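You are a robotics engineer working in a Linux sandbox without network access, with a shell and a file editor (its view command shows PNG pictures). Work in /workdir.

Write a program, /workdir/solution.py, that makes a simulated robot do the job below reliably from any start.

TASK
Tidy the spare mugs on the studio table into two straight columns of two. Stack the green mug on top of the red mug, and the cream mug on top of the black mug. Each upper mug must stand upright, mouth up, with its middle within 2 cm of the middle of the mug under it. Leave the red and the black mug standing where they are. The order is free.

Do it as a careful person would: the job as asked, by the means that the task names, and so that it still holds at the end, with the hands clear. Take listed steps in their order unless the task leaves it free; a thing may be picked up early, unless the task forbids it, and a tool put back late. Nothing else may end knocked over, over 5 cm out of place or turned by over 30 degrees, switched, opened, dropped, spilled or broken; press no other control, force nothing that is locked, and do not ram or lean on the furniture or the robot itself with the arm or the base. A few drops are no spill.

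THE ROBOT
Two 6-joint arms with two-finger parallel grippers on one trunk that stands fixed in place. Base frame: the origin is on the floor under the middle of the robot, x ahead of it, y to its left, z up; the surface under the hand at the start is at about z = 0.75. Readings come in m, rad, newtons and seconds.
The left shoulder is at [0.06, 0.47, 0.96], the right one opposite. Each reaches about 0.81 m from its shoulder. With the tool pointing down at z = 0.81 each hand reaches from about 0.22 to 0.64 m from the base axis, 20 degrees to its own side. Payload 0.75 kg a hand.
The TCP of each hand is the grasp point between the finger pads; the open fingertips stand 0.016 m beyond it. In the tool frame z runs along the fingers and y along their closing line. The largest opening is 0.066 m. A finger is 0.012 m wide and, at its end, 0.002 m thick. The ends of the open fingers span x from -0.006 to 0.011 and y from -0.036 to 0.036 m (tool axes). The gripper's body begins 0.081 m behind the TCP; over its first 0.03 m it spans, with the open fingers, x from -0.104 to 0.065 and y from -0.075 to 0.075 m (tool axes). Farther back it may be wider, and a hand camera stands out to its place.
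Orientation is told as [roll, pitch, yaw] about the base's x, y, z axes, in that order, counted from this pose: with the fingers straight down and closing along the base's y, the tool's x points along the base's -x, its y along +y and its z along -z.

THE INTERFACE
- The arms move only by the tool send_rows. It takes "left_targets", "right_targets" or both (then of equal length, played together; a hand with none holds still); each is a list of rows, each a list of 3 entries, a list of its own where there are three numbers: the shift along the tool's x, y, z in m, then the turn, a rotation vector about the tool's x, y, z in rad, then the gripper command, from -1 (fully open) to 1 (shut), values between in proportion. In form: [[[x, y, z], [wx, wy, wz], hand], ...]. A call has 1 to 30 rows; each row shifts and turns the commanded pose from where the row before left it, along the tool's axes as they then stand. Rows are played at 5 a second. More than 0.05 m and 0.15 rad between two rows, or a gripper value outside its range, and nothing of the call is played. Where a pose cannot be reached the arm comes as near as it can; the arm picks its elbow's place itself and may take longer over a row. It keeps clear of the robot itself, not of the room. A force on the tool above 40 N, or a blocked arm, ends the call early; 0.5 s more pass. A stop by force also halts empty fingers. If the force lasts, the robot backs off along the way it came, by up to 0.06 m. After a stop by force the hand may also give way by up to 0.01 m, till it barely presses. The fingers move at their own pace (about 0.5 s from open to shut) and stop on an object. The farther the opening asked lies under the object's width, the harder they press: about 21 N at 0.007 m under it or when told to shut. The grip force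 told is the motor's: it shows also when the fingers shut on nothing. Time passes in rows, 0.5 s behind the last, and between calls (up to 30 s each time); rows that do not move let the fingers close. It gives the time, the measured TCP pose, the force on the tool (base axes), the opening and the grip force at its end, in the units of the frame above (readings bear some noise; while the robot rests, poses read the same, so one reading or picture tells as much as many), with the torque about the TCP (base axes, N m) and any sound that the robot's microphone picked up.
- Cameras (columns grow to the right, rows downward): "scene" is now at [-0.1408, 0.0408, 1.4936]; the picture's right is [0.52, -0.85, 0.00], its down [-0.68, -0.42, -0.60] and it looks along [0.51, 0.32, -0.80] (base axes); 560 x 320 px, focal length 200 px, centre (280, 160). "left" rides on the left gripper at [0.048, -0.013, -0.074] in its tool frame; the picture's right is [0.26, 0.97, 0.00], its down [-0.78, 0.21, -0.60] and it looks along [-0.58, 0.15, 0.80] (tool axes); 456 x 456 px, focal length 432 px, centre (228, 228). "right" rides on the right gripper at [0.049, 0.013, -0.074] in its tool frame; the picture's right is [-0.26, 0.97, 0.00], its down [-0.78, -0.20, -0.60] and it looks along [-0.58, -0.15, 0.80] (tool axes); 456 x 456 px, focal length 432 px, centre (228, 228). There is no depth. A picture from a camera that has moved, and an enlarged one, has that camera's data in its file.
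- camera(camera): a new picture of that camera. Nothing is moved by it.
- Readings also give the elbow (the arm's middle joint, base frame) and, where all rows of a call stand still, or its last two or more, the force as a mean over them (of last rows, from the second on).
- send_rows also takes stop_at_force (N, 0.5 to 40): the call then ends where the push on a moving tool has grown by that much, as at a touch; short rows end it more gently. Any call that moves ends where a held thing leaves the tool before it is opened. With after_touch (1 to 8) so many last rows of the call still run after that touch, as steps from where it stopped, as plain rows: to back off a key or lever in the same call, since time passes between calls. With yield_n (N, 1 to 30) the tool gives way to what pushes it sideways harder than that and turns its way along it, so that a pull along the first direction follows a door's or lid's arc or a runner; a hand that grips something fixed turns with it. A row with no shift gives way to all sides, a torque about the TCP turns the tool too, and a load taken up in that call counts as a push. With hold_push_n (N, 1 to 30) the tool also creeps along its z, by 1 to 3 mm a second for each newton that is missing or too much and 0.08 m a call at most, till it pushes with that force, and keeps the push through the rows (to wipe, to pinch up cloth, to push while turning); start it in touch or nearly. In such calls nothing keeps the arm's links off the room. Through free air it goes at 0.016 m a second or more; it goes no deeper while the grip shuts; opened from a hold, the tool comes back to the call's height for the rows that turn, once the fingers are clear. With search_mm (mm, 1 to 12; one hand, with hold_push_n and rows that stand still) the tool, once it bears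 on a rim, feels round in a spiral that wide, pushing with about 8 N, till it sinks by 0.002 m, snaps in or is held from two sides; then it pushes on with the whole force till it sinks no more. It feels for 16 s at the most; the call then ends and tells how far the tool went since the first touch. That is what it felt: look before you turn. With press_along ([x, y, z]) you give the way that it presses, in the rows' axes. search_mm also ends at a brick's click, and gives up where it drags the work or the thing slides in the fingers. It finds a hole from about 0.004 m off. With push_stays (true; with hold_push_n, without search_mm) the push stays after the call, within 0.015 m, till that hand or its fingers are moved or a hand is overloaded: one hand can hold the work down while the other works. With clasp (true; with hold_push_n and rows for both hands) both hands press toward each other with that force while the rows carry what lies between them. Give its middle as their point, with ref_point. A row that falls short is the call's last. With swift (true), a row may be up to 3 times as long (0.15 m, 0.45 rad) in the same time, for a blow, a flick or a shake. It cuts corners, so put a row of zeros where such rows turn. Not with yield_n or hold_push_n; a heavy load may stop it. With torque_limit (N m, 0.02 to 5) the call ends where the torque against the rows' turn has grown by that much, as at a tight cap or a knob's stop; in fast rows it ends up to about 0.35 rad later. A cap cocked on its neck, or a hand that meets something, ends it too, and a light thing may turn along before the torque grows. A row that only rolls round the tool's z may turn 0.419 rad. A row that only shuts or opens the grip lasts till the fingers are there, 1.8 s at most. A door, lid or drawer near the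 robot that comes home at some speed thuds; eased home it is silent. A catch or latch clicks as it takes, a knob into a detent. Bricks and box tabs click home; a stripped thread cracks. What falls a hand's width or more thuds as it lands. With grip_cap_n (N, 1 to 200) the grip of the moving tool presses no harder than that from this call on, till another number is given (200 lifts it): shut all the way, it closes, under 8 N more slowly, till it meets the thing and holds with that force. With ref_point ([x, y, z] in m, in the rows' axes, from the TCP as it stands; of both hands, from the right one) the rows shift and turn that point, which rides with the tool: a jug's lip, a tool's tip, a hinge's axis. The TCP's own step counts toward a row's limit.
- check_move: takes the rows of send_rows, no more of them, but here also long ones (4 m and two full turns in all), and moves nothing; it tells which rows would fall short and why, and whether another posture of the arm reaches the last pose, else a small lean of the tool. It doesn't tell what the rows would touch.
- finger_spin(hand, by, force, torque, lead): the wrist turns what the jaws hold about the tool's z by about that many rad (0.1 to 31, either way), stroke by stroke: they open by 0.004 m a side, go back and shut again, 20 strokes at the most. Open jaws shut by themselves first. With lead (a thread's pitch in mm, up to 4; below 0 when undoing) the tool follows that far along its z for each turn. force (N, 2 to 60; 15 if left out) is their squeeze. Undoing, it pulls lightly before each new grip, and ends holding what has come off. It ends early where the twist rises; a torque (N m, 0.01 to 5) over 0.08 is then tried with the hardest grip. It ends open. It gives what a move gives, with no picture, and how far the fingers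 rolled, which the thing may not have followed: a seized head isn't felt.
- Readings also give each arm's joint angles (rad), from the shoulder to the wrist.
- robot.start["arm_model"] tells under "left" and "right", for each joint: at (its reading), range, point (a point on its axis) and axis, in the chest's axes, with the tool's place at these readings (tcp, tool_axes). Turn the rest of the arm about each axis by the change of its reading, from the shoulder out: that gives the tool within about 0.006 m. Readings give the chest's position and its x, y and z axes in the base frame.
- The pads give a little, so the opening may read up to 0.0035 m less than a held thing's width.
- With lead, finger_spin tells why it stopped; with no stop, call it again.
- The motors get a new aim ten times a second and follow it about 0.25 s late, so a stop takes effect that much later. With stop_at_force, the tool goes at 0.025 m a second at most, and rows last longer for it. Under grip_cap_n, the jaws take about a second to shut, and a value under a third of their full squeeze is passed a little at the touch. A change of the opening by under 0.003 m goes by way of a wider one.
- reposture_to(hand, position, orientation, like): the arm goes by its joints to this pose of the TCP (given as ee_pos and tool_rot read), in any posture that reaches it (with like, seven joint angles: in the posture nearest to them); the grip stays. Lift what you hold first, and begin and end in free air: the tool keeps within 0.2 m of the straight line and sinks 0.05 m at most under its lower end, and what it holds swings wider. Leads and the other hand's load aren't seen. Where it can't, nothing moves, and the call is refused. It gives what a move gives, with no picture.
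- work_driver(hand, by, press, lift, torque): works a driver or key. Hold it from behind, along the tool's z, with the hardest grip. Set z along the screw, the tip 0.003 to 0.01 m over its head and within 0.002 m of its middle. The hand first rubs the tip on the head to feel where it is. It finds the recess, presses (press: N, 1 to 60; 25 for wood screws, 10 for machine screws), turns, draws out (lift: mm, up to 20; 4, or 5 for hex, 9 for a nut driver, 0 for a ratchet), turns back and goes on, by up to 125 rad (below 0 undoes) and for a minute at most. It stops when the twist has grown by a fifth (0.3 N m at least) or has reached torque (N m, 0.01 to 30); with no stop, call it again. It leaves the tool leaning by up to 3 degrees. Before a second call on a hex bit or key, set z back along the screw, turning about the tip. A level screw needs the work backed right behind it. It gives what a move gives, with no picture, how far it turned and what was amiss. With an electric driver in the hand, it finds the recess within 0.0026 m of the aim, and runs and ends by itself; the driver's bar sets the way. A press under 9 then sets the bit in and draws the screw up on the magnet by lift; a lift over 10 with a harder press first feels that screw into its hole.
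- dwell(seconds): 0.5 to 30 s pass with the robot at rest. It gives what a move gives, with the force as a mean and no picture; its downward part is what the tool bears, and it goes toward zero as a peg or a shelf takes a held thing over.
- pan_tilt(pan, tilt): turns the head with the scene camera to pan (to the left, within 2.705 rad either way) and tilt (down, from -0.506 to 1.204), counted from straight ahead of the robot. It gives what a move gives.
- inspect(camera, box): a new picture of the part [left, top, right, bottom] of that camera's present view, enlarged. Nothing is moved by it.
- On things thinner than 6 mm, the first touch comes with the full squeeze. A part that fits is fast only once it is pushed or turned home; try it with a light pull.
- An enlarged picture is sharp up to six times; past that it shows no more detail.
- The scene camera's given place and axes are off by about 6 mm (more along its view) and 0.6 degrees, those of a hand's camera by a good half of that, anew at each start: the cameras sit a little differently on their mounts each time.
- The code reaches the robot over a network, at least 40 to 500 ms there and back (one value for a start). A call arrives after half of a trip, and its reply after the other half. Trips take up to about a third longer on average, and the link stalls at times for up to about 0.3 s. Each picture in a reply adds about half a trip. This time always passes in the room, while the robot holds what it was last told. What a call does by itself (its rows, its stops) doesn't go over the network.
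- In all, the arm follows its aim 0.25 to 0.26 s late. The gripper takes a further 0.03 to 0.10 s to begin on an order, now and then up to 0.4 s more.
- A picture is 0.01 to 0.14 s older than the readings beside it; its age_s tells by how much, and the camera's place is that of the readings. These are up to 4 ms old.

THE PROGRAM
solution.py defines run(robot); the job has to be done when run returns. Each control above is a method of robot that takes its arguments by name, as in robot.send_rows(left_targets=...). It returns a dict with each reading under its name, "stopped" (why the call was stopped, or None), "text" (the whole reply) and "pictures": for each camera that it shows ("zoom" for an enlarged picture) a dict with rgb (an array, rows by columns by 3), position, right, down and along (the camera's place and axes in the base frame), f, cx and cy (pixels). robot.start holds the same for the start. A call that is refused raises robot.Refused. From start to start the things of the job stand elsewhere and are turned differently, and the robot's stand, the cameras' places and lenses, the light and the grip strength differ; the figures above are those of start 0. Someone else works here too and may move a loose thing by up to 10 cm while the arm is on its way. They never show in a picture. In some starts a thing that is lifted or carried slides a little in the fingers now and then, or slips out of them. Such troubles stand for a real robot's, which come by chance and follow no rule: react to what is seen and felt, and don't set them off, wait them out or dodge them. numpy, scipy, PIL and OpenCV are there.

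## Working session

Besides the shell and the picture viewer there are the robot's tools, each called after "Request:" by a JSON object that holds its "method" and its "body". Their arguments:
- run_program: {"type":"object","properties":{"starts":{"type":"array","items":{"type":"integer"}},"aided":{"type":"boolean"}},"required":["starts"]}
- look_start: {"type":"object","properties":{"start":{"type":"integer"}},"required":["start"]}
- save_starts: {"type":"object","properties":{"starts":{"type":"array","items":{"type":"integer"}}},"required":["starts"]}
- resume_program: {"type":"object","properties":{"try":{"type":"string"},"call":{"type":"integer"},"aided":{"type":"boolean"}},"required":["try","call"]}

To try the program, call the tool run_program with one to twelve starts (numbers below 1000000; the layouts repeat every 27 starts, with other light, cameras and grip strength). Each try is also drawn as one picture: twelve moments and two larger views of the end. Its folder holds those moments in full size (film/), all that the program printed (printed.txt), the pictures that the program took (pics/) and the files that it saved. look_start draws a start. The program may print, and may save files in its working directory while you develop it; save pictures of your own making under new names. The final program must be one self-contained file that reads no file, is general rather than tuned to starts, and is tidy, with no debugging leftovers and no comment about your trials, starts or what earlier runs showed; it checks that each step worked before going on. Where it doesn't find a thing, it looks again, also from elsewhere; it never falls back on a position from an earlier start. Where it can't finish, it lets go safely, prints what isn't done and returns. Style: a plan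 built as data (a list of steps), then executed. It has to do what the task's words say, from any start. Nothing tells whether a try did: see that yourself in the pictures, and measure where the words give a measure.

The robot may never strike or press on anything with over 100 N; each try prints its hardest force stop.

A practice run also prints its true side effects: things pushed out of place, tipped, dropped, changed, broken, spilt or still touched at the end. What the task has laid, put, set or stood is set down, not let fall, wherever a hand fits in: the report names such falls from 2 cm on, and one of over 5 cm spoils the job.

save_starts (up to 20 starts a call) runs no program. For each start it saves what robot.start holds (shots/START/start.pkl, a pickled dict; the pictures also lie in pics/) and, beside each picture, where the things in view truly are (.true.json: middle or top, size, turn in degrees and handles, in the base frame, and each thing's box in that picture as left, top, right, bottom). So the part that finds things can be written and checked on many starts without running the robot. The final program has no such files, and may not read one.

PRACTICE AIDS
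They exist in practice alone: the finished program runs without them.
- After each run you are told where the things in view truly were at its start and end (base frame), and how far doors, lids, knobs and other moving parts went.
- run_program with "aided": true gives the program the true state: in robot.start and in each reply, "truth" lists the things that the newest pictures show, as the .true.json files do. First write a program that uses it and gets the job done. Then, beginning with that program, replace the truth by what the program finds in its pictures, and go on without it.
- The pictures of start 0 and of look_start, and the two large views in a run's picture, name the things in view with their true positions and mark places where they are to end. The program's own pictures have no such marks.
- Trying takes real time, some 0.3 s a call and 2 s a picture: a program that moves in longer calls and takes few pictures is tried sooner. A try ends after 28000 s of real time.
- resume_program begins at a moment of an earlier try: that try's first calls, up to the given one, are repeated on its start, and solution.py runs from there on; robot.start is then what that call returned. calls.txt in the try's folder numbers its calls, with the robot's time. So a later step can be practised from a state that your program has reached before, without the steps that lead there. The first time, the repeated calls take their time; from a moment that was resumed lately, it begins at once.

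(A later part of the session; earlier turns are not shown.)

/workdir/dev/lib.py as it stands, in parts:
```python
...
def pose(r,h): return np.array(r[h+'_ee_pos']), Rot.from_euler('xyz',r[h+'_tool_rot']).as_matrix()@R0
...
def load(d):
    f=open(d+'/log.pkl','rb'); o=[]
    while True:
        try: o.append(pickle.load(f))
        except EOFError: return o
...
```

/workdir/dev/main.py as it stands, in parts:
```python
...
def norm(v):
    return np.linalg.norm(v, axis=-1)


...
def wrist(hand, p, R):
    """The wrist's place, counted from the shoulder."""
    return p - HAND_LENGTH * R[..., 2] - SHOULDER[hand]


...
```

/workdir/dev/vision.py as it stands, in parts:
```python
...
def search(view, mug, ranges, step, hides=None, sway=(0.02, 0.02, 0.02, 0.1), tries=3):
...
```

View /workdir/runs/011_start0/film.png

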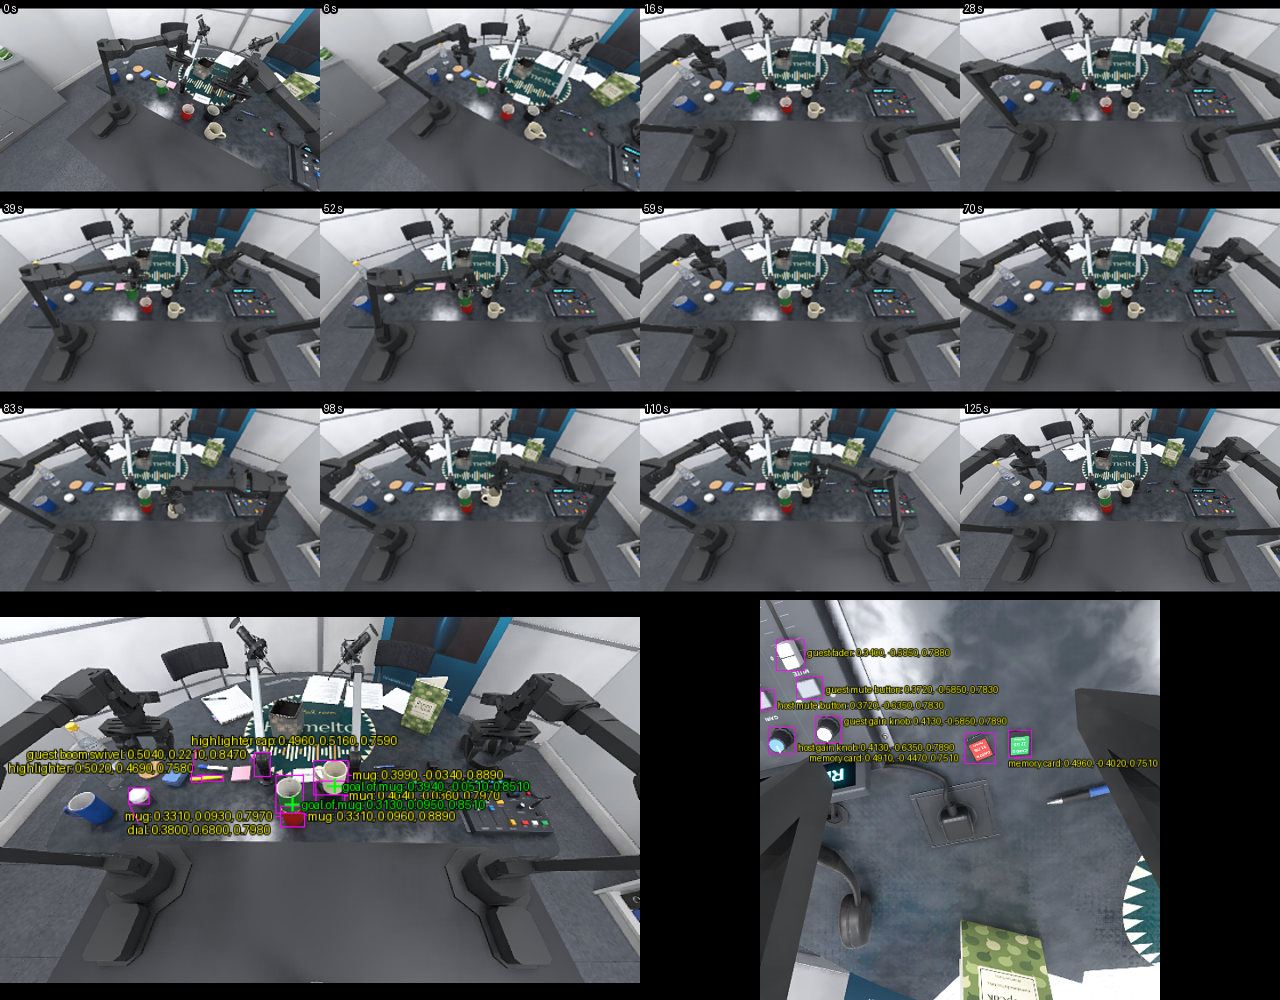

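```bash
cd /workdir; cat > dev/brief.py <<'E'
"""Compact digest of the traces of a run: python3 brief.py 012"""
import sys,glob,re
for d in sorted(glob.glob('/workdir/runs/%s_*'%sys.argv[1]),key=lambda d:int(d.split('start')[1])):
    print('#',d.split('/')[-1]); step=None; n=0; line=''
    for l in open(d+'/out.txt'):
        l=re.sub(r'\s+',' ',l.strip()).replace('[ ','[')
        if l.startswith('=='):
            if step=='line_up': line+=' | lineups %d'%n
            step=l.split()[1]; n=0
            if step=='prepare':
                if line: print(line)
                line='  '+l.split()[2]+' '
        elif ' cost ' in l: line+=l
        elif l.startswith('see'):
            n+=1
            if step=='carry' and n==1: line+=' | carry z%s tilt %s'%(re.search(r'T mid\[\S+ \S+ (\S+)\]',l).group(1),re.search(r'tilt (\d+)',l).group(1)) if 'T mid' in l else ' | carry '+l[9:l.index('q')]
        elif l.startswith('side None'): line+=' | NOSIDE'
        elif step=='release' and l.startswith('w'): line+=' | end '+l[9:]
        elif l.startswith('>> Set') or l.startswith('STOP') or 'NOT' in l or 'Error' in l: line+=' | (%s) %s'%(step,l[:70])
        elif l.startswith('nofit'): line+=' | '+l
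    print(line)
E
python3 dev/brief.py 011
```

```text
# 011_start0
  green left cost 1.1 spot -90 lean 5 twist 10 | carry z51.5 tilt 8 | lineups 1 | end T mid[-0.1 0.1 0.5] tilt 1
  cream right cost 1.2 spot -160 lean 5 twist 10 | carry z47.5 tilt 2 | lineups 1 | end T mid[0.4 -0.4 0.5] tilt 1
# 011_start1
  green left cost 0.7 spot 160 lean 0 twist 0 | (lift) STOP stopped in row 10 (left hand): the held thing left the tool; the  | (lift) >> Setback: the fingers do not hold the mug's wall.
  green left cost 0.7 spot 160 lean 0 twist 0 | carry z35.5 tilt 3 | lineups 2 | end T mid[-0.6 0.0 0.5] tilt 0
  cream right cost 0.1 spot -90 lean 0 twist 0 | carry z54.5 tilt 4 | lineups 2 | end T mid[-0.4 0.7 0.5] tilt 1
# 011_start2
  green left cost 0.1 spot -90 lean 0 twist 0 | carry z55.5 tilt 2 | lineups 3 | end T mid[-0.4 0.5 0.5] tilt 0
  cream right cost 0.4 spot -90 lean 0 twist 0 | nofit cream [0.35 0.39] | carry z14.5 tilt 1 | lineups 3 | end T mid[-0.1 0.7 0.5] tilt 1
```

Request:
{"method": "run_program", "body": {"starts": [24,7,22,14,13,8], "aided": true}}

```text
start 24: the program ran to its end; ended at 251 s after 308 calls; force stops 6, the hardest at 40 N; side effects: mug tipped; picture: runs/012_start24/film.png
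truly, at the start (base frame, m): mug middle [0.445, 0.281, 0.797], turned -90.0 degrees; mug middle [0.454, 0.143, 0.797], turned -26.0 degrees; mug middle [0.388, -0.16, 0.797], turned -90.0 degrees; mug middle [0.43, 0.004, 0.797], turned -177.0 degrees; host boom swivel middle [0.614, -0.137, 0.847], turned to -0.0 degrees (shut 0.0, open 40.0); guest boom swivel middle [0.604, 0.221, 0.847], turned to -0.0 degrees (shut 0.0, open 40.0)
truly, at the end (base frame, m): mug middle [0.451, 0.138, 0.889], turned -45.0 degrees; mug middle [0.454, 0.143, 0.797], turned -26.0 degrees; mug middle [0.442, 0.017, 0.892], turned -168.0 degrees; mug middle [0.43, 0.003, 0.797], turned 179.0 degrees; guest fader middle [0.44, -0.585, 0.788], slid to 0.06 (shut 0.0, open 0.06); host fader middle [0.44, -0.635, 0.788], slid to 0.06 (shut 0.0, open 0.06); music fader middle [0.38, -0.685, 0.788], slid to 0.0 (shut 0.0, open 0.06); guest mute button middle [0.472, -0.585, 0.783], slid to -0.0 (shut 0.0, open 0.002); host mute button middle [0.472, -0.635, 0.783], slid to -0.0 (shut 0.0, open 0.002); dial middle [0.48, 0.68, 0.798], turned to 0.0 degrees (shut 0.0, open 355.0); guest gain knob middle [0.513, -0.585, 0.789], turned to 135.0 degrees (shut 0.0, open 270.0); host gain knob middle [0.513, -0.635, 0.789], turned to 135.0 degrees (shut 0.0, open 270.0); record button middle [0.383, -0.735, 0.783], slid to -0.0 (shut 0.0, open 0.002); jingle button middle [0.472, -0.685, 0.783], slid to -0.0 (shut 0.0, open 0.002); headphone volume knob middle [0.45, -0.75, 0.789], turned to 135.0 degrees (shut 0.0, open 270.0); kitchen timer middle [0.48, 0.68, 0.767], turned -80.0 degrees
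truly, parts that move: host boom swivel turns from 0 (shut) to 40 (open) degrees: -0 at the start, -0 to -0 on the way, -0 at the end; guest boom swivel turns from 0 (shut) to 40 (open) degrees: -0 at the start, -0 to -0 on the way, -0 at the end; dial turns from 0 (shut) to 355 (open) degrees: 0 at the start, 0 to 0 on the way, 0 at the end; music fader slides from 0 (shut) to 60 (open) mm: 0 at the start, 0 to 0 on the way, 0 at the end; headphone volume knob turns from 0 (shut) to 270 (open) degrees: 135 at the start, 135 to 135 on the way, 135 at the end; guest fader slides from 0 (shut) to 60 (open) mm: 60 at the start, 60 to 60 on the way, 60 at the end; guest mute button slides from 0 (shut) to 2 (open) mm: -0 at the start, -0 to -0 on the way, -0 at the end; host fader slides from 0 (shut) to 60 (open) mm: 60 at the start, 60 to 60 on the way, 60 at the end
Setback: the cream mug cannot be lined up.
Setback: no standing cream mug is in sight.
Setback: no standing cream mug is in sight.
Setback: no standing cream mug is in sight.
Setback: no standing cream mug is in sight.
Setback: no standing cream mug is in sight.
Setback: no standing cream mug is in sight.
Setback: no standing cream mug is in sight.
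green on red: done
cream on black: NOT done

start 7: the program ran to its end; ended at 126 s after 98 calls; force stops 0; side effects: none; picture: runs/012_start7/film.png
truly, at the start (base frame, m): mug middle [0.417, 0.252, 0.797], turned -90.0 degrees; mug middle [0.28, 0.187, 0.797], turned 164.0 degrees; mug middle [0.289, -0.219, 0.797], turned -90.0 degrees; mug middle [0.439, 0.027, 0.797], turned -15.0 degrees; host boom swivel middle [0.564, -0.087, 0.847], turned to -0.0 degrees (shut 0.0, open 40.0); guest boom swivel middle [0.554, 0.271, 0.847], turned to -0.0 degrees (shut 0.0, open 40.0); binder clip middle [0.56, -0.19, 0.758], turned -70.0 degrees; sticky notes middle [0.58, 0.385, 0.755], turned -84.0 degrees; pen middle [0.63, -0.26, 0.755], turned -86.0 degrees; index card middle [0.58, 0.1, 0.75], its own corners [[0.539, 0.161, 0.75], [0.545, 0.035, 0.75], [0.621, 0.039, 0.75], [0.615, 0.165, 0.75]], 100% lying open; highlighter middle [0.552, 0.519, 0.758], turned 8.0 degrees
truly, at the end (base frame, m): mug middle [0.28, 0.19, 0.888], turned 156.0 degrees; mug middle [0.28, 0.187, 0.797], turned 164.0 degrees; mug middle [0.439, 0.032, 0.889], turned -1.0 degrees; mug middle [0.439, 0.028, 0.797], turned -14.0 degrees; guest fader middle [0.39, -0.535, 0.788], slid to 0.06 (shut 0.0, open 0.06); guest mute button middle [0.422, -0.535, 0.783], slid to -0.0 (shut 0.0, open 0.002); host fader middle [0.39, -0.585, 0.788], slid to 0.06 (shut 0.0, open 0.06); guest gain knob middle [0.463, -0.535, 0.789], turned to 135.0 degrees (shut 0.0, open 270.0); host mute button middle [0.422, -0.585, 0.783], slid to -0.0 (shut 0.0, open 0.002); music fader middle [0.33, -0.635, 0.788], slid to 0.0 (shut 0.0, open 0.06); host gain knob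 middle [0.463, -0.585, 0.789], turned to 135.0 degrees (shut 0.0, open 270.0); jingle button middle [0.422, -0.635, 0.783], slid to -0.0 (shut 0.0, open 0.002); guest boom swivel middle [0.554, 0.271, 0.847], turned to -0.0 degrees (shut 0.0, open 40.0); headphone volume knob middle [0.4, -0.7, 0.789], turned to 135.0 degrees (shut 0.0, open 270.0); memory card middle [0.541, -0.397, 0.751], turned -78.0 degrees; recording console cord middle [0.554, -0.484, 0.758]
truly, parts that move: host boom swivel turns from 0 (shut) to 40 (open) degrees: -0 at the start, -0 to -0 on the way, -0 at the end; guest boom swivel turns from 0 (shut) to 40 (open) degrees: -0 at the start, -0 to -0 on the way, -0 at the end; dial turns from 0 (shut) to 355 (open) degrees: 0 at the start, 0 to 0 on the way, 0 at the end; guest fader slides from 0 (shut) to 60 (open) mm: 60 at the start, 60 to 60 on the way, 60 at the end; host fader slides from 0 (shut) to 60 (open) mm: 60 at the start, 60 to 60 on the way, 60 at the end; guest gain knob turns from 0 (shut) to 270 (open) degrees: 135 at the start, 135 to 135 on the way, 135 at the end; music fader slides from 0 (shut) to 60 (open) mm: 0 at the start, 0 to 0 on the way, 0 at the end; host gain knob turns from 0 (shut) to 270 (open) degrees: 135 at the start, 135 to 135 on the way, 135 at the end
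green on red: done
cream on black: done

start 22: the program ran to its end; ended at 261 s after 142 calls; force stops 0; side effects: none; picture: runs/012_start22/film.png
truly, at the start (base frame, m): mug middle [0.566, 0.311, 0.797], turned -90.0 degrees; mug middle [0.442, 0.145, 0.797], turned 155.0 degrees; mug middle [0.541, -0.312, 0.797], turned -90.0 degrees; mug middle [0.506, -0.074, 0.797], turned 83.0 degrees; host boom swivel middle [0.714, -0.137, 0.847], turned to -0.0 degrees (shut 0.0, open 40.0); guest boom swivel middle [0.704, 0.221, 0.847], turned to -0.0 degrees (shut 0.0, open 40.0)
truly, at the end (base frame, m): mug middle [0.566, 0.311, 0.797], turned -90.0 degrees; mug middle [0.442, 0.145, 0.797], turned 155.0 degrees; mug middle [0.541, -0.312, 0.797], turned -90.0 degrees; mug middle [0.506, -0.074, 0.797], turned 83.0 degrees; guest boom swivel middle [0.704, 0.221, 0.847], turned to -0.0 degrees (shut 0.0, open 40.0); sticky notes middle [0.73, 0.335, 0.755], turned -84.0 degrees; highlighter middle [0.702, 0.469, 0.758], turned 8.0 degrees; highlighter cap middle [0.696, 0.516, 0.759], turned 8.0 degrees; marker pen middle [0.76, 0.46, 0.758], turned -5.0 degrees; marker pen cap middle [0.765, 0.507, 0.759], turned -5.0 degrees; sponge middle [0.71, 0.6, 0.766]; index card middle [0.73, 0.05, 0.75], its own corners [[0.689, 0.111, 0.75], [0.695, -0.015, 0.75], [0.771, -0.011, 0.75], [0.765, 0.115, 0.75]], 100% lying open; dial middle [0.58, 0.68, 0.798], turned to 0.0 degrees (shut 0.0, open 355.0); host boom swivel middle [0.714, -0.137, 0.847], turned to -0.0 degrees (shut 0.0, open 40.0); kitchen timer middle [0.58, 0.68, 0.767], turned -80.0 degrees; binder clip middle [0.71, -0.24, 0.758], turned -70.0 degrees
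truly, parts that move: host boom swivel turns from 0 (shut) to 40 (open) degrees: -0 at the start, -0 to -0 on the way, -0 at the end; guest boom swivel turns from 0 (shut) to 40 (open) degrees: -0 at the start, -0 to -0 on the way, -0 at the end; dial turns from 0 (shut) to 355 (open) degrees: 0 at the start, 0 to 0 on the way, 0 at the end; guest fader slides from 0 (shut) to 60 (open) mm: 60 at the start, 60 to 60 on the way, 60 at the end; host fader slides from 0 (shut) to 60 (open) mm: 60 at the start, 60 to 60 on the way, 60 at the end; guest mute button slides from 0 (shut) to 2 (open) mm: -0 at the start, -0 to -0 on the way, -0 at the end; host mute button slides from 0 (shut) to 2 (open) mm: -0 at the start, -0 to -0 on the way, -0 at the end; guest gain knob turns from 0 (shut) to 270 (open) degrees: 135 at the start, 135 to 135 on the way, 135 at the end
Setback: the fingers did not get round the wall.
Setback: the fingers did not get round the wall.
Setback: the fingers did not get round the wall.
Setback: the fingers did not get round the wall.
Setback: the fingers did not get round the wall.
Setback: the fingers did not get round the wall.
Setback: the fingers did not get round the wall.
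Setback: the fingers did not get round the wall.
green on red: NOT done
cream on black: NOT done

start 14: the program ran to its end; ended at 131 s after 102 calls; force stops 1, the hardest at 40 N; side effects: none; picture: runs/012_start14/film.png
truly, at the start (base frame, m): mug middle [0.289, 0.208, 0.797], turned -90.0 degrees; mug middle [0.339, -0.042, 0.797], turned 161.0 degrees; mug middle [0.231, -0.255, 0.797], turned -90.0 degrees; mug middle [0.345, -0.191, 0.797], turned -110.0 degrees; guest boom swivel middle [0.454, 0.121, 0.847], turned to -0.0 degrees (shut 0.0, open 40.0); host boom swivel middle [0.464, -0.237, 0.847], turned to -0.0 degrees (shut 0.0, open 40.0); binder clip middle [0.46, -0.34, 0.758], turned -70.0 degrees; index card middle [0.48, -0.05, 0.75], its own corners [[0.439, 0.011, 0.75], [0.445, -0.115, 0.75], [0.521, -0.112, 0.75], [0.515, 0.015, 0.75]], 100% lying open; sticky notes middle [0.48, 0.235, 0.755], turned -84.0 degrees; host boom arm middle [0.716, -0.255, 0.939], turned to -0.0 degrees (shut 0.0, open 45.0); pen middle [0.53, -0.41, 0.755], turned -86.0 degrees; memory card middle [0.446, -0.502, 0.751], turned -98.0 degrees; highlighter middle [0.452, 0.369, 0.758], turned 8.0 degrees
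truly, at the end (base frame, m): mug middle [0.338, -0.048, 0.889], turned 179.0 degrees; mug middle [0.339, -0.042, 0.797], turned 161.0 degrees; mug middle [0.34, -0.188, 0.889], turned -128.0 degrees; mug middle [0.345, -0.191, 0.797], turned -110.0 degrees; dial middle [0.33, 0.58, 0.798], turned to 0.0 degrees (shut 0.0, open 355.0); host boom swivel middle [0.464, -0.237, 0.847], turned to -0.0 degrees (shut 0.0, open 40.0); kitchen timer middle [0.33, 0.58, 0.767], turned -80.0 degrees; highlighter cap middle [0.446, 0.416, 0.759], turned 8.0 degrees; sponge middle [0.46, 0.5, 0.766]; memory card middle [0.446, -0.502, 0.751], turned -98.0 degrees; binder clip middle [0.46, -0.34, 0.758], turned -70.0 degrees; highlighter middle [0.452, 0.369, 0.758], turned 8.0 degrees; memory card middle [0.441, -0.547, 0.751], turned -78.0 degrees; guest fader middle [0.29, -0.685, 0.788], slid to 0.06 (shut 0.0, open 0.06); guest gain knob middle [0.363, -0.685, 0.789], turned to 135.0 degrees (shut 0.0, open 270.0); marker pen cap middle [0.515, 0.407, 0.759], turned -5.0 degrees
truly, parts that move: guest boom swivel turns from 0 (shut) to 40 (open) degrees: -0 at the start, -0 to -0 on the way, -0 at the end; host boom swivel turns from 0 (shut) to 40 (open) degrees: -0 at the start, -0 to -0 on the way, -0 at the end; host boom arm turns from 0 (shut) to 45 (open) degrees: -0 at the start, -0 to -0 on the way, -0 at the end; dial turns from 0 (shut) to 355 (open) degrees: 0 at the start, 0 to 0 on the way, 0 at the end; guest gain knob turns from 0 (shut) to 270 (open) degrees: 135 at the start, 135 to 135 on the way, 135 at the end; guest fader slides from 0 (shut) to 60 (open) mm: 60 at the start, 60 to 60 on the way, 60 at the end; guest boom arm turns from 0 (shut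) to 45 (open) degrees: -0 at the start, -0 to -0 on the way, -0 at the end; guest mute button slides from 0 (shut) to 2 (open) mm: -0 at the start, -0 to -0 on the way, -0 at the end
green on red: done
cream on black: done

start 13: the program ran to its end; ended at 207 s after 122 calls; force stops 0; side effects: none; picture: runs/012_start13/film.png
truly, at the start (base frame, m): mug middle [0.315, 0.359, 0.797], turned -90.0 degrees; mug middle [0.264, 0.107, 0.797], turned 158.0 degrees; mug middle [0.278, -0.333, 0.797], turned -90.0 degrees; mug middle [0.244, -0.041, 0.797], turned -11.0 degrees; host boom swivel middle [0.464, -0.137, 0.847], turned to -0.0 degrees (shut 0.0, open 40.0); guest boom swivel middle [0.454, 0.221, 0.847], turned to -0.0 degrees (shut 0.0, open 40.0); binder clip middle [0.46, -0.24, 0.758], turned -70.0 degrees; index card middle [0.48, 0.05, 0.75], its own corners [[0.439, 0.111, 0.75], [0.445, -0.015, 0.75], [0.521, -0.011, 0.75], [0.515, 0.115, 0.75]], 100% lying open; host boom arm middle [0.716, -0.155, 0.939], turned to -0.0 degrees (shut 0.0, open 45.0); pen middle [0.53, -0.31, 0.755], turned -86.0 degrees
truly, at the end (base frame, m): mug middle [0.265, 0.108, 0.889], turned 152.0 degrees; mug middle [0.264, 0.107, 0.797], turned 157.0 degrees; mug middle [0.244, -0.039, 0.889], turned -8.0 degrees; mug middle [0.244, -0.04, 0.797], turned -11.0 degrees; guest fader middle [0.29, -0.585, 0.788], slid to 0.06 (shut 0.0, open 0.06); guest gain knob middle [0.363, -0.585, 0.789], turned to 135.0 degrees (shut 0.0, open 270.0); guest mute button middle [0.322, -0.585, 0.783], slid to -0.0 (shut 0.0, open 0.002); memory card middle [0.441, -0.447, 0.751], turned -78.0 degrees; highlighter middle [0.452, 0.469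, 0.758], turned 8.0 degrees; host gain knob middle [0.363, -0.635, 0.789], turned to 135.0 degrees (shut 0.0, open 270.0); memory card middle [0.446, -0.402, 0.751], turned -98.0 degrees; highlighter cap middle [0.446, 0.516, 0.759], turned 8.0 degrees; guest boom swivel middle [0.454, 0.221, 0.847], turned to -0.0 degrees (shut 0.0, open 40.0); recording console cord middle [0.454, -0.534, 0.758]; dial middle [0.33, 0.68, 0.798], turned to 0.0 degrees (shut 0.0, open 355.0); marker pen middle [0.51, 0.46, 0.758], turned -5.0 degrees
truly, parts that move: host boom swivel turns from 0 (shut) to 40 (open) degrees: -0 at the start, -0 to -0 on the way, -0 at the end; guest boom swivel turns from 0 (shut) to 40 (open) degrees: -0 at the start, -0 to -0 on the way, -0 at the end; host boom arm turns from 0 (shut) to 45 (open) degrees: -0 at the start, -0 to -0 on the way, -0 at the end; dial turns from 0 (shut) to 355 (open) degrees: 0 at the start, 0 to 0 on the way, 0 at the end; host gain knob turns from 0 (shut) to 270 (open) degrees: 135 at the start, 135 to 135 on the way, 135 at the end; guest gain knob turns from 0 (shut) to 270 (open) degrees: 135 at the start, 135 to 135 on the way, 135 at the end; guest fader slides from 0 (shut) to 60 (open) mm: 60 at the start, 60 to 60 on the way, 60 at the end; guest mute button slides from 0 (shut) to 2 (open) mm: -0 at the start, -0 to -0 on the way, -0 at the end
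Setback: the fingers do not hold the mug's wall.
green on red: done
cream on black: done

start 8: the program ran to its end; ended at 178 s after 118 calls; force stops 0; side effects: none; picture: runs/012_start8/film.png
truly, at the start (base frame, m): mug middle [0.46, 0.258, 0.797], turned -90.0 degrees; mug middle [0.467, 0.103, 0.797], turned -76.0 degrees; mug middle [0.286, -0.218, 0.797], turned -90.0 degrees; mug middle [0.41, -0.096, 0.797], turned 179.0 degrees; guest boom swivel middle [0.554, 0.171, 0.847], turned to -0.0 degrees (shut 0.0, open 40.0); host boom swivel middle [0.564, -0.187, 0.847], turned to -0.0 degrees (shut 0.0, open 40.0); sticky notes middle [0.58, 0.285, 0.755], turned -84.0 degrees; index card middle [0.58, 0.0, 0.75], its own corners [[0.539, 0.061, 0.75], [0.545, -0.066, 0.75], [0.621, -0.062, 0.75], [0.615, 0.065, 0.75]], 100% lying open; binder clip middle [0.56, -0.29, 0.758], turned -70.0 degrees; highlighter middle [0.552, 0.419, 0.758], turned 8.0 degrees
truly, at the end (base frame, m): mug middle [0.468, 0.103, 0.889], turned -74.0 degrees; mug middle [0.467, 0.102, 0.797], turned -76.0 degrees; mug middle [0.41, -0.094, 0.889], turned 173.0 degrees; mug middle [0.41, -0.096, 0.797], turned 179.0 degrees; guest fader middle [0.39, -0.635, 0.788], slid to 0.06 (shut 0.0, open 0.06); dial middle [0.43, 0.63, 0.798], turned to 0.0 degrees (shut 0.0, open 355.0); guest mute button middle [0.422, -0.635, 0.783], slid to -0.0 (shut 0.0, open 0.002); guest gain knob middle [0.463, -0.635, 0.789], turned to 135.0 degrees (shut 0.0, open 270.0); kitchen timer middle [0.43, 0.63, 0.767], turned -80.0 degrees; highlighter cap middle [0.546, 0.466, 0.759], turned 8.0 degrees; memory card middle [0.546, -0.452, 0.751], turned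 -98.0 degrees; memory card middle [0.541, -0.497, 0.751], turned -78.0 degrees; highlighter middle [0.552, 0.419, 0.758], turned 8.0 degrees; host gain knob middle [0.463, -0.685, 0.789], turned to 135.0 degrees (shut 0.0, open 270.0); sponge middle [0.56, 0.55, 0.766]; binder clip middle [0.56, -0.29, 0.758], turned -70.0 degrees
truly, parts that move: guest boom swivel turns from 0 (shut) to 40 (open) degrees: -0 at the start, -0 to -0 on the way, -0 at the end; host boom swivel turns from 0 (shut) to 40 (open) degrees: -0 at the start, -0 to -0 on the way, -0 at the end; dial turns from 0 (shut) to 355 (open) degrees: 0 at the start, 0 to 0 on the way, 0 at the end; guest fader slides from 0 (shut) to 60 (open) mm: 60 at the start, 60 to 60 on the way, 60 at the end; guest gain knob turns from 0 (shut) to 270 (open) degrees: 135 at the start, 135 to 135 on the way, 135 at the end; host fader slides from 0 (shut) to 60 (open) mm: 60 at the start, 60 to 60 on the way, 60 at the end; host gain knob turns from 0 (shut) to 270 (open) degrees: 135 at the start, 135 to 135 on the way, 135 at the end; music fader slides from 0 (shut) to 60 (open) mm: 0 at the start, 0 to 0 on the way, 0 at the end
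Setback: the green mug is no longer at the fingers.
green on red: done
cream on black: done
```

```bash
cd /workdir; python3 dev/brief.py 012 | cut -c1-420 | awk '!s[$0]++'; echo; sed -n '/prepare cream/,/Setback/p' runs/012_start24/out.txt | cut -c1-200; head -22 runs/012_start22/out.txt | cut -c1-170
```

```text
# 012_start7
  green left cost 0.1 spot -90 lean 0 twist 0 | carry z57.5 tilt 7 | lineups 3 | end T mid[-0.9 0.5 -0.5] tilt 3
  cream right cost 4.6 spot -60 lean -15 twist 10 | carry z49.5 tilt 2 | lineups 2 | end T mid[-0.6 -0.2 0.5] tilt 1
# 012_start8
  green left cost 0.7 spot 160 lean 0 twist 0 | (grip) >> Setback: the green mug is no longer at the fingers. | nofit green [0.16 0.01] | nofit green [0.21 0.01]
  green left cost 0.7 spot 160 lean 0 twist 0 | carry z64.5 tilt 5 | nofit green [0.71 0.7 ] | nofit green [0.62 0.7 ] | nofit green [0.71 0.72] | nofit green [0.67 0.68] | lineups 4 | nofit green [0.69 0.55] | end T mid[0.4 0.8 0.5] tilt 0
  cream right cost 1.5 spot 170 lean 0 twist 0 | carry z53.5 tilt 4 | lineups 2 | end T mid[-0.1 0.0 0.5] tilt 0
# 012_start13
  green left cost 0.1 spot -90 lean 0 twist 0 | (lift) STOP stopped in row 10 (left hand): the held thing left the tool; the  | (lift) >> Setback: the fingers do not hold the mug's wall. | nofit green [0.06 0.07] | nofit green [0.3 0.01]
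  green left cost 0.7 spot 160 lean 0 twist 0 | carry z39.5 tilt 4 | lineups 2 | end T mid[0.3 -0.5 0.5] tilt 0
  cream right cost 1.9 spot -80 lean 0 twist 10 | carry z41.5 tilt 7 | lineups 3 | end T mid[-0.2 0.0 0.5] tilt 1
# 012_start14
  green left cost 2.6 spot -130 lean -15 twist 10 | carry z59.5 tilt 10 | (line_up) STOP stopped in row 1 (left hand): the force on the tool passed its li | lineups 3 | end T mid[0.0 -0.2 0.5] tilt 0
  cream right cost 1.1 spot 160 lean 0 twist -10 | carry z51.5 tilt 5 | nofit black [0.33 0.33] | NOSIDE | lineups 4 | end T mid[0.1 0.1 0.5] tilt 1
# 012_start22
  green left cost 0.6 spot -90 lean 0 twist 0 | (grip) >> Setback: the fingers did not get round the wall.
  green left cost 0.6 spot -90 lean 0 twist 0 | (grip) >> Setback: the fingers did not get round the wall. | (grip) >> green on red: NOT done | (grip) >> cream on black: NOT done
# 012_start24
  green left cost 1.6 spot 160 lean 0 twist -10 | carry z37.5 tilt 3 | lineups 1 | end T mid[0.6 0.1 0.5] tilt 1
  cream right cost 7.1 spot 70 lean -15 twist 30 | nofit cream [0.49 0.63] | carry z45.5 tilt 10 | (line_up) STOP stopped in row 1 (right hand): the force on the tool passed its l | nofit cream [0.66 0.63] | (line_up) STOP stopped in row 5 (right hand): the force on the tool passed its l | nofit cream [0.65 0.64] | (line_up) STOP stopped in row 3 (right hand): the force on the tool passed its l | nofit cream [0.62 0.

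== prepare cream black t=57
   right cost 7.1 spot 70 lean -15 twist 30
== approach cream black t=62
   offset [  -9.2   -3.7    2.2] skew [-1.  -2.2]
== grip cream black t=67
   confirm 0.56 [   1.6   -0.8    0.5]
   confirm 0.67 [  -0.2   -1.2    0.5]
   w 0.0042 T mid[ -62.7 -149.3  -90.5] tilt 2
== lift cream black t=75
   w 0.0042 T mid[ -60.4 -148.3   23.5] tilt 6
== carry cream black t=79
      nofit cream [0.49 0.63]
   see foot [ -22.2 -100.2   48.2] ax [-9.6  3. ] q0.83 mid [ -30.2  -97.7   47.4] T mid[ -29.4  -97.2   45.5] tilt 10 lag [  -2.1   -2.1    0.8] F [-11. -15.  -6.]
== sight_seat cream black t=83
   side (array([0.19, 0.33, 1.14]), '[  -0.7    5.7    0.2]', array([-0.5,  0.3, -0. ])) [0.92 0.91]
== line_up cream black t=83
      STOP stopped in row 1 (right hand): the force on the tool passed its limit at 40 N (the readings are from after the stop); the commanded pose is now the measured one 
      nofit cream [0.66 0.63]
   see foot [ -10.6   -2.2   23.2] ax [1.8 1.9] q0.67 mid [  -9.1   -0.6   23.1] T mid[  -9.2   -0.5   24.5] tilt 3 lag [   0.0    0.0    0.0] F [-10.  -9.  -5.]
      STOP stopped in row 5 (right hand): the force on the tool passed its limit at 40 N (the readings are from after the stop); the commanded pose is now the measured one 
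      nofit cream [0.65 0.64]
   see foot [  -8.7   -2.2   18.3] ax [1.7 1.9] q0.65 mid [  -7.3   -0.7   18.3] T mid[  -8.2   -0.5   15.5] tilt 3 lag [   0.0    0.0    0.0] F [-11. -13.  -7.]
      STOP stopped in row 3 (right hand): the force on the tool passed its limit at 40 N (the readings are from after the stop); the commanded pose is now the measured one 
      nofit cream [0.62 0.64]
   see foot [ -10.5   -5.4   31.3] ax [1.4 2.2] q0.64 mid [  -9.3   -3.6   31.3] T mid[ -10.2   -3.5   29.5] tilt 3 lag [   0.0    0.0    0.0] F [-8. -9. -4.]
      STOP stopped in row 2 (right hand): the force on the tool passed its limit at 40 N (the readings are from after the stop); the commanded pose is now the measured one 
      nofit cream [0.69 0.66]
   see foot [ -13.1   -7.7   15.5] ax [2.5 2.8] q0.69 mid [ -11.0   -5.4   15.4] T mid[ -11.2   -4.5   17.5] tilt 4 lag [   0.0    0.0    0.0] F [7. 8. 4.]
   see foot [  -5.4   -0.7    2.3] ax [2.3 0.2] q0.76 mid [  -3.4   -0.5    2.3] T mid[  -3.4   -0.2    3.5] tilt 2 lag [  -1.2    0.0  -14.9] F [19. 23.  3.]
      STOP stopped in row 7 (right hand): the force on the tool passed its limit at 40 N (the readings are from after the stop); the commanded pose is now the measured one 
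      nofit cream [0.73 0.62]
   see foot [  -2.9   -2.5   10.0] ax [0.2 2. ] q0.73 mid [  -2.7   -0.9    9.9] T mid[  -3.4   -0.2   10.5] tilt 2 lag [   0.0    0.0    0.0] F [-6. -7. -6.]
   see foot [  -1.1   -1.4    4.8] ax [0.5 1.4] q0.76 mid [  -0.8   -0.3    4.7] T mid[  -1.4   -0.2    5.5] tilt 2 lag [  -0.4    0.5  -11.5] F [21. 25.  3.]
>> Setback: the cream mug cannot be lined up.
   survey green [ 106.9  191.2  -91.5] tilt 0.0 yaws -88 155 T mid[ 107.0  192.7  -91.5] tilt 0 -90.0 155.0
   survey cream [  37.8 -201.8  -91.5] tilt 0.0 yaws -90 80 T mid[  37.3 -200.5  -91.5] tilt 0 -90.0 83.0
== prepare green red t=8
   left cost 0.6 spot -90 lean 0 twist 0
== approach green red t=17
   offset [   1.7   -8.5   -3.5] skew [-1.6 -1.9]
== grip green red t=23
   confirm 0.76 [  -1.7   -1.6   -1.3]
   confirm 0.74 [  -0.1    0.5   -0.5]
>> Setback: the fingers did not get round the wall.
   survey green [ 107.0  191.1  -91.5] tilt 0.0 yaws -88 155 T mid[ 107.0  192.7  -91.5] tilt 0 -90.0 155.0
   survey cream [  37.8 -201.7  -91.5] tilt 0.0 yaws -90 80 T mid[  37.3 -200.5  -91.5] tilt 0 -90.0 83.0
== prepare green red t=44
   left cost 0.6 spot -90 lean 0 twist 0
== approach green red t=50
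   offset [   1.9   -8.8   -3.5] skew [-1.6 -2. ]
== grip green red t=56
   confirm 0.76 [  -1.7   -0.8   -1.4]
   confirm 0.75 [  -0.3    0.2   -0.2]
>> Setback: the fingers did not get round the wall.
   survey green [ 107.0  191.1  -91.5] tilt 0.0 yaws -88 155 T mid[ 107.0  192.7  -91.5] tilt 0 -90.0 155.0
   survey cream [  37.8 -201.7  -91.5] tilt 0.0 yaws -90 80 T mid[  37.3 -200.5  -91.5] tilt 0 -90.0 83.0
```

```bash
cd /workdir/dev; cat > calls.py <<'E'
"""python3 calls.py RUN firststep colour nsteps [occurrence]"""
import sys,lib,numpy as np,main
from main import *
run,first,col,n=sys.argv[1:5]; n=int(n); occ=int(sys.argv[5]) if len(sys.argv)>5 else 1; on=0
mm=lambda v:'['+' '.join('%4.0f'%x for x in np.asarray(v)*1000)+']'
prev=None
for k,kw,r in lib.load('/workdir/runs/'+run):
    if k=='note' and kw[0]!='fit':
        if on:
            on+=1
            if on>n: break
        elif kw[0]==first and kw[1]==col:
            occ-=1; on=occ==0
        if on: print('==',kw)
    elif k=='send_rows':
        h='left' if 'left_targets' in kw else 'right'; p,R=lib.pose(r,h); rows=kw[h+'_targets']
        if on:
            d=R@np.sum([x[0] for x in rows],0); p0=lib.pose(prev,h)[0]
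            print(h[0],'%2d'%len(rows),'cmd',mm(d),'did',mm(p-p0),'at',mm(p),'reach %.3f'%norm(wrist(h,p,R)),'F',np.round(r[h+'_wrist_force']).astype(int),'j',np.round(r[h+'_joint angles'],2)[[1,3,5]],'w%.1f'%(r[h+'_gripper_width']*1000),(r['stopped'] or '')[:18])
        prev=r
    elif k=='start': prev=r
E
python3 calls.py 012_start22 approach green 2; python3 calls.py 012_start24 lift cream 4; python3 calls.py 012_start14 carry green 3
```

```text
== ('approach', 'green', 'red')
l 18 cmd [ 241   83  -31] did [ 246 -141  -25] at [ 567  300 1032] reach 0.599 F [-26   9 -11] j [0.75 0.51 1.88] w66.0 
l  6 cmd [  -3   -0  -85] did [  -0   -1 -103] at [ 567  299  929] reach 0.567 F [26 -8  3] j [0.71 0.92 1.54] w66.0 
== ('grip', 'green', 'red')
l  9 cmd [ -40   22  -70] did [ -40   19  -70] at [ 527  318  859] reach 0.507 F [19 -7 -4] j [0.61 1.35 1.22] w39.9 
l  7 cmd [   1    1  -40] did [   5    0  -20] at [ 532  318  839] reach 0.501 F [ 3 -2  5] j [0.62 1.39 1.12] w39.9 
l  1 cmd [   0    0    0] did [  -0    0   -1] at [ 532  318  838] reach 0.501 F [0 0 4] j [0.63 1.4  1.12] w39.9 
l  9 cmd [   3    0   90] did [  -4    2   68] at [ 528  320  906] reach 0.519 F [ 1  0 -8] j [0.56 1.28 1.34] w39.9 
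l  8 cmd [   3    1  106] did [   3   -0  109] at [ 531  320 1015] reach 0.561 F [-3  0 -8] j [0.52 0.97 1.68] w39.9 
l 18 cmd [ -45  212   27] did [-208  119   42] at [ 322  439 1057] reach 0.398 F [12 -2  3] j [-0.31  1.91  1.55] w65.8 
r 21 cmd [-184  -93   62] did [ -73 -225    6] at [ 323 -440 1056] reach 0.398 F [11  2  2] j [-0.31  1.9   1.55] w65.9 
== ('lift', 'cream', 'black')
r 10 cmd [   6    3  135] did [  -5   -5  106] at [ 417 -158  928] reach 0.469 F [  1   1 -13] j [0.35 1.56 1.07] w4.2 
r  2 cmd [   4    4   29] did [   4    3   28] at [ 421 -154  955] reach 0.473 F [  0   1 -12] j [0.3  1.55 1.07] w4.2 
== ('carry', 'cream', 'black')
r 13 cmd [  13   27    1] did [  -3   31   23] at [ 418 -123  979] reach 0.498 F [-11 -15  -6] j [0.34 1.41 1.17] w4.2 
r  2 cmd [   0    8   -7] did [   1    8   -7] at [ 419 -115  972] reach 0.515 F [-15 -15  -8] j [0.41 1.3  1.26] w4.2 
== ('sight_seat', 'cream', 'black')
== ('line_up', 'cream', 'black')
r  8 cmd [  34   87   -0] did [  37   87   -2] at [ 456  -28  970] reach 0.600 F [-22 -26 -11] j [0.88 0.48 1.63] w4.2 
r  1 cmd [  -9    0   11] did [  -9    1  -17] at [ 447  -27  953] reach 0.598 F [-10  -9  -5] j [0.89 0.52 1.63] w4.2 stopped in row 1 (
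r  2 cmd [  -0   -1   33] did [  -0   -0   15] at [ 447  -27  969] reach 0.600 F [ -7  -8 -11] j [0.88 0.47 1.66] w4.2 
r  7 cmd [   7   -1  -40] did [   2    0  -20] at [ 449  -27  949] reach 0.597 F [-11 -13  -7] j [0.88 0.54 1.6 ] w4.2 stopped in row 5 (
r  2 cmd [  -1    0   38] did [  -2   -3   10] at [ 446  -30  958] reach 0.598 F [  1   0 -12] j [0.88 0.52 1.64] w4.2 
r  7 cmd [   7   -1  -40] did [   0    0    3] at [ 447  -30  962] reach 0.598 F [-8 -9 -4] j [0.87 0.52 1.64] w4.2 stopped in row 3 (
r  2 cmd [   1    3   25] did [  -1   -1  -16] at [ 446  -31  946] reach 0.595 F [7 8 4] j [0.87 0.57 1.61] w4.2 stopped in row 2 (
r  6 cmd [   1    3   41] did [   2    2   30] at [ 448  -29  976] reach 0.600 F [-5 -7 -6] j [0.87 0.49 1.66] w4.1 
r  7 cmd [   7   -1  -40] did [   6    1  -44] at [ 454  -28  932] reach 0.591 F [19 23  3] j [0.86 0.64 1.5 ] w4.0 
r  6 cmd [  -7    1   55] did [  -6   -2   53] at [ 448  -29  985] reach 0.599 F [-10 -14 -12] j [0.85 0.49 1.65] w4.2 
r  7 cmd [   7   -1  -40] did [   5    2  -45] at [ 453  -28  940] reach 0.592 F [-6 -7 -6] j [0.86 0.62 1.52] w4.2 stopped in row 7 (
r  6 cmd [  -5   -1   46] did [  -4   -1   43] at [ 449  -29  982] reach 0.599 F [-16 -20 -13] j [0.85 0.5  1.64] w4.2 
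r  7 cmd [   7   -1  -40] did [   6    1  -48] at [ 455  -27  934] reach 0.591 F [21 25  3] j [0.86 0.64 1.5 ] w4.2 
r  2 cmd [  -0   -2   38] did [  -2   -3   28] at [ 454  -30  962] reach 0.596 F [ -2  -3 -12] j [0.85 0.56 1.58] w4.2 
r  1 cmd [   1    1   10] did [   2    1   15] at [ 455  -30  977] reach 0.598 F [ -6  -5 -13] j [0.85 0.52 1.6 ] w4.2 
r 14 cmd [ -80  -79    1] did [  -1   -3   -1] at [ 455  -33  975] reach 0.596 F [-22 -26 -12] j [0.83 0.56 1.59] w4.2 stopped in row 3 (
r  1 cmd [   0    0    0] did [   0    1   -0] at [ 455  -33  975] reach 0.596 F [-7 -9 -2] j [0.83 0.56 1.59] w39.9 
r 10 cmd [ -24  -27   91] did [ -24  -27   74] at [ 431  -60 1049] reach 0.599 F [23 26 12] j [0.72 0.5  1.78] w39.9 
l 16 cmd [ -17  184  -10] did [  80  172  -25] at [ 316  440 1058] reach 0.394 F [-11   0  -9] j [-0.34  1.92  1.56] w65.2 
r 15 cmd [-162 -357   13] did [-111 -379    4] at [ 319 -438 1054] reach 0.393 F [14  3  5] j [-0.32  1.93  1.54] w65.7 
l  8 cmd [  39  141   38] did [  39  140   38] at [ 355  580 1097] reach 0.462 F [-13  -5 -10] j [-0.14  1.6   1.68] w65.2 
r  8 cmd [  39 -141   37] did [  34 -140   40] at [ 353 -579 1094] reach 0.457 F [-13   5 -10] j [-0.15  1.63  1.66] w65.7 
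l  8 cmd [ -40 -141  -38] did [ -34 -140  -42] at [ 321  441 1056] reach 0.398 F [14  0  7] j [-0.3   1.91  1.56] w65.2 
r  8 cmd [ -40  141  -37] did [ -34  139  -40] at [ 320 -440 1054] reach 0.394 F [14  0  7] j [-0.32  1.92  1.54] w65.7 
l  8 cmd [  39  141   38] did [  35  140   41] at [ 355  580 1096] reach 0.462 F [-12  -6 -11] j [-0.14  1.61  1.68] w65.2 
r  8 cmd [  39 -141   37] did [  34 -139   41] at [ 353 -579 1094] reach 0.458 F [-12   6 -10] j [-0.15  1.63  1.66] w65.7 
l  8 cmd [ -40 -141  -38] did [ -34 -139  -40] at [ 321  441 1056] reach 0.398 F [14  0  7] j [-0.31  1.9   1.56] w65.2 
r  8 cmd [ -40  141  -37] did [ -35  139  -40] at [ 319 -440 1055] reach 0.394 F [14  1  8] j [-0.32  1.92  1.55] w65.7 
l  8 cmd [  39  141   38] did [  34  138   40] at [ 354  580 1097] reach 0.461 F [-12  -6 -11] j [-0.14  1.61  1.68] w65.2 
r  8 cmd [  39 -141   37] did [  35 -139   39] at [ 353 -579 1094] reach 0.457 F [-12   6 -10] j [-0.15  1.63  1.66] w65.7 
l  8 cmd [ -40 -141  -38] did [ -34 -139  -41] at [ 321  441 1056] reach 0.398 F [14  0  8] j [-0.31  1.91  1.56] w65.2 
r  8 cmd [ -40  141  -37] did [ -35  140  -40] at [ 318 -440 1055] reach 0.394 F [13  0  7] j [-0.32  1.92  1.55] w65.7 
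l  8 cmd [  39  141   38] did [  35  140   41] at [ 355  580 1097] reach 0.462 F [-13  -6 -10] j [-0.14  1.6   1.68] w65.2 
r  8 cmd [  39 -141   37] did [  36 -139   40] at [ 354 -579 1094] reach 0.458 F [-12   6 -10] j [-0.15  1.63  1.66] w65.7 
l  8 cmd [ -40 -141  -38] did [ -34 -140  -41] at [ 321  440 1056] reach 0.398 F [15  0  7] j [-0.31  1.9   1.56] w65.2 
r  8 cmd [ -39  141  -37] did [ -36  140  -41] at [ 319 -440 1054] reach 0.394 F [14  0  7] j [-0.32  1.92  1.55] w65.7 
l  8 cmd [  39  141   38] did [  34  139   40] at [ 355  579 1096] reach 0.462 F [-11  -6 -12] j [-0.14  1.61  1.68] w65.2 
r  8 cmd [  39 -141   37] did [  35 -141   40] at [ 353 -580 1094] reach 0.457 F [-12   6 -10] j [-0.15  1.63  1.66] w65.7 
l  8 cmd [ -40 -141  -38] did [ -35 -139  -41] at [ 321  441 1056] reach 0.397 F [14  0  7] j [-0.31  1.91  1.56] w65.2 
r  8 cmd [ -40  141  -37] did [ -35  140  -41] at [ 319 -440 1054] reach 0.394 F [14  1  7] j [-0.32  1.92  1.54] w65.7 
l  8 cmd [  39  141   38] did [  35  139   41] at [ 356  579 1096] reach 0.462 F [-13  -6 -10] j [-0.14  1.61  1.68] w65.2 
r  8 cmd [  39 -141   37] did [  35 -140   41] at [ 353 -579 1095] reach 0.458 F [-12   5  -9] j [-0.15  1.63  1.67] w65.7 
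l  8 cmd [ -40 -141  -38] did [ -35 -138  -41] at [ 321  441 1056] reach 0.398 F [14  0  7] j [-0.31  1.9   1.56] w65.2 
r  8 cmd [ -40  141  -37] did [ -36  140  -42] at [ 318 -440 1054] reach 0.393 F [14  0  7] j [-0.32  1.93  1.54] w65.7 
l  8 cmd [  39  141   38] did [  35  140   41] at [ 355  580 1097] reach 0.462 F [-12  -6 -11] j [-0.14  1.6   1.68] w65.2 
r  8 cmd [  39 -141   37] did [  36 -140   41] at [ 353 -579 1094] reach 0.457 F [-12   6 -10] j [-0.15  1.63  1.66] w65.7 
== ('carry', 'green', 'red')
l 20 cmd [ -78 -162    2] did [  99 -183    9] at [ 358   63  956] reach 0.493 F [-13  15  -7] j [0.37 1.44 1.09] w4.8 
l  2 cmd [   1   -2   -7] did [   1   -2   -6] at [ 358   61  950] reach 0.502 F [-12  18  -7] j [0.41 1.38 1.16] w4.8 
== ('sight_seat', 'green', 'red')
== ('line_up', 'green', 'red')
l  8 cmd [  23  -93   -2] did [  25  -93   -2] at [ 383  -32  948] reach 0.589 F [-17  31 -10] j [0.83 0.66 1.47] w4.8 
l  1 cmd [   1    9   10] did [   1    7  -14] at [ 384  -25  934] reach 0.585 F [ 5 -8  2] j [0.82 0.72 1.44] w4.7 stopped in row 1 (
l  2 cmd [   1    0   29] did [  -2    1    6] at [ 382  -24  940] reach 0.586 F [ -3   5 -11] j [0.82 0.7  1.47] w4.7 
l  7 cmd [  -3   -7  -40] did [  -1   -8  -22] at [ 381  -32  918] reach 0.581 F [ 10 -16   3] j [0.82 0.78 1.37] w4.7 
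l  6 cmd [   3    5   45] did [  -0    7   22] at [ 381  -25  940] reach 0.586 F [ -3   4 -12] j [0.82 0.7  1.47] w4.7 
l  7 cmd [  -3   -7  -40] did [   1   -7  -20] at [ 382  -32  921] reach 0.581 F [ 10 -14   2] j [0.82 0.77 1.37] w4.3 
```

```bash
cd /workdir/dev; python3 fits.py 012_start14 black 0 8 | cut -c1-150; cp view/a.png view/b.png; ls ../runs/012_start13/film; grep -n "survey green" ../runs/012_start13/out.txt | head -3 | cut -c1-150
```

```text
0 None black [ 0.3553 -0.1767  0.757 ] [0.88 0.81]
1 ('verify', 'green', 'red') black [ 0.3508 -0.1763  0.75  ] [0.87 0.81]
2 ('sight_seat', 'cream', 'black') black [ 0.3508 -0.1763  0.75  ] [0.93 0.85]
3 ('sight_seat', 'cream', 'black') black [ 0.3713 -0.1575  0.6907] [0.81 0.68]
4 ('sight_seat', 'cream', 'black') black None [0.33 0.33]
00_0s.png
01_9s.png
02_22s.png
03_41s.png
04_56s.png
05_80s.png
06_95s.png
07_113s.png
08_129s.png
09_161s.png
10_180s.png
11_207s.png
1:   survey green [  33.0  277.5  -91.5] tilt 0.0 yaws -88 157 T mid[  33.6  277.8  -91.5] tilt 0 -90.0 158.0
16:   survey green [ -19.7  283.4  -91.5] tilt 0.0 yaws -83 157 T mid[ -19.1  283.8  -91.5] tilt 0 -85.0 158.0
40:   survey green [  -1.1   -0.2    0.4] tilt 0.4 yaws 150 157 T mid[   0.3   -0.5    0.5] tilt 0 152.0 157.0cp: cannot stat 'view/a.png': No such file or directory
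```

View /workdir/dev/view/b.png

```text
The path /workdir/dev/view/b.png does not exist. Please provide a valid path.
```

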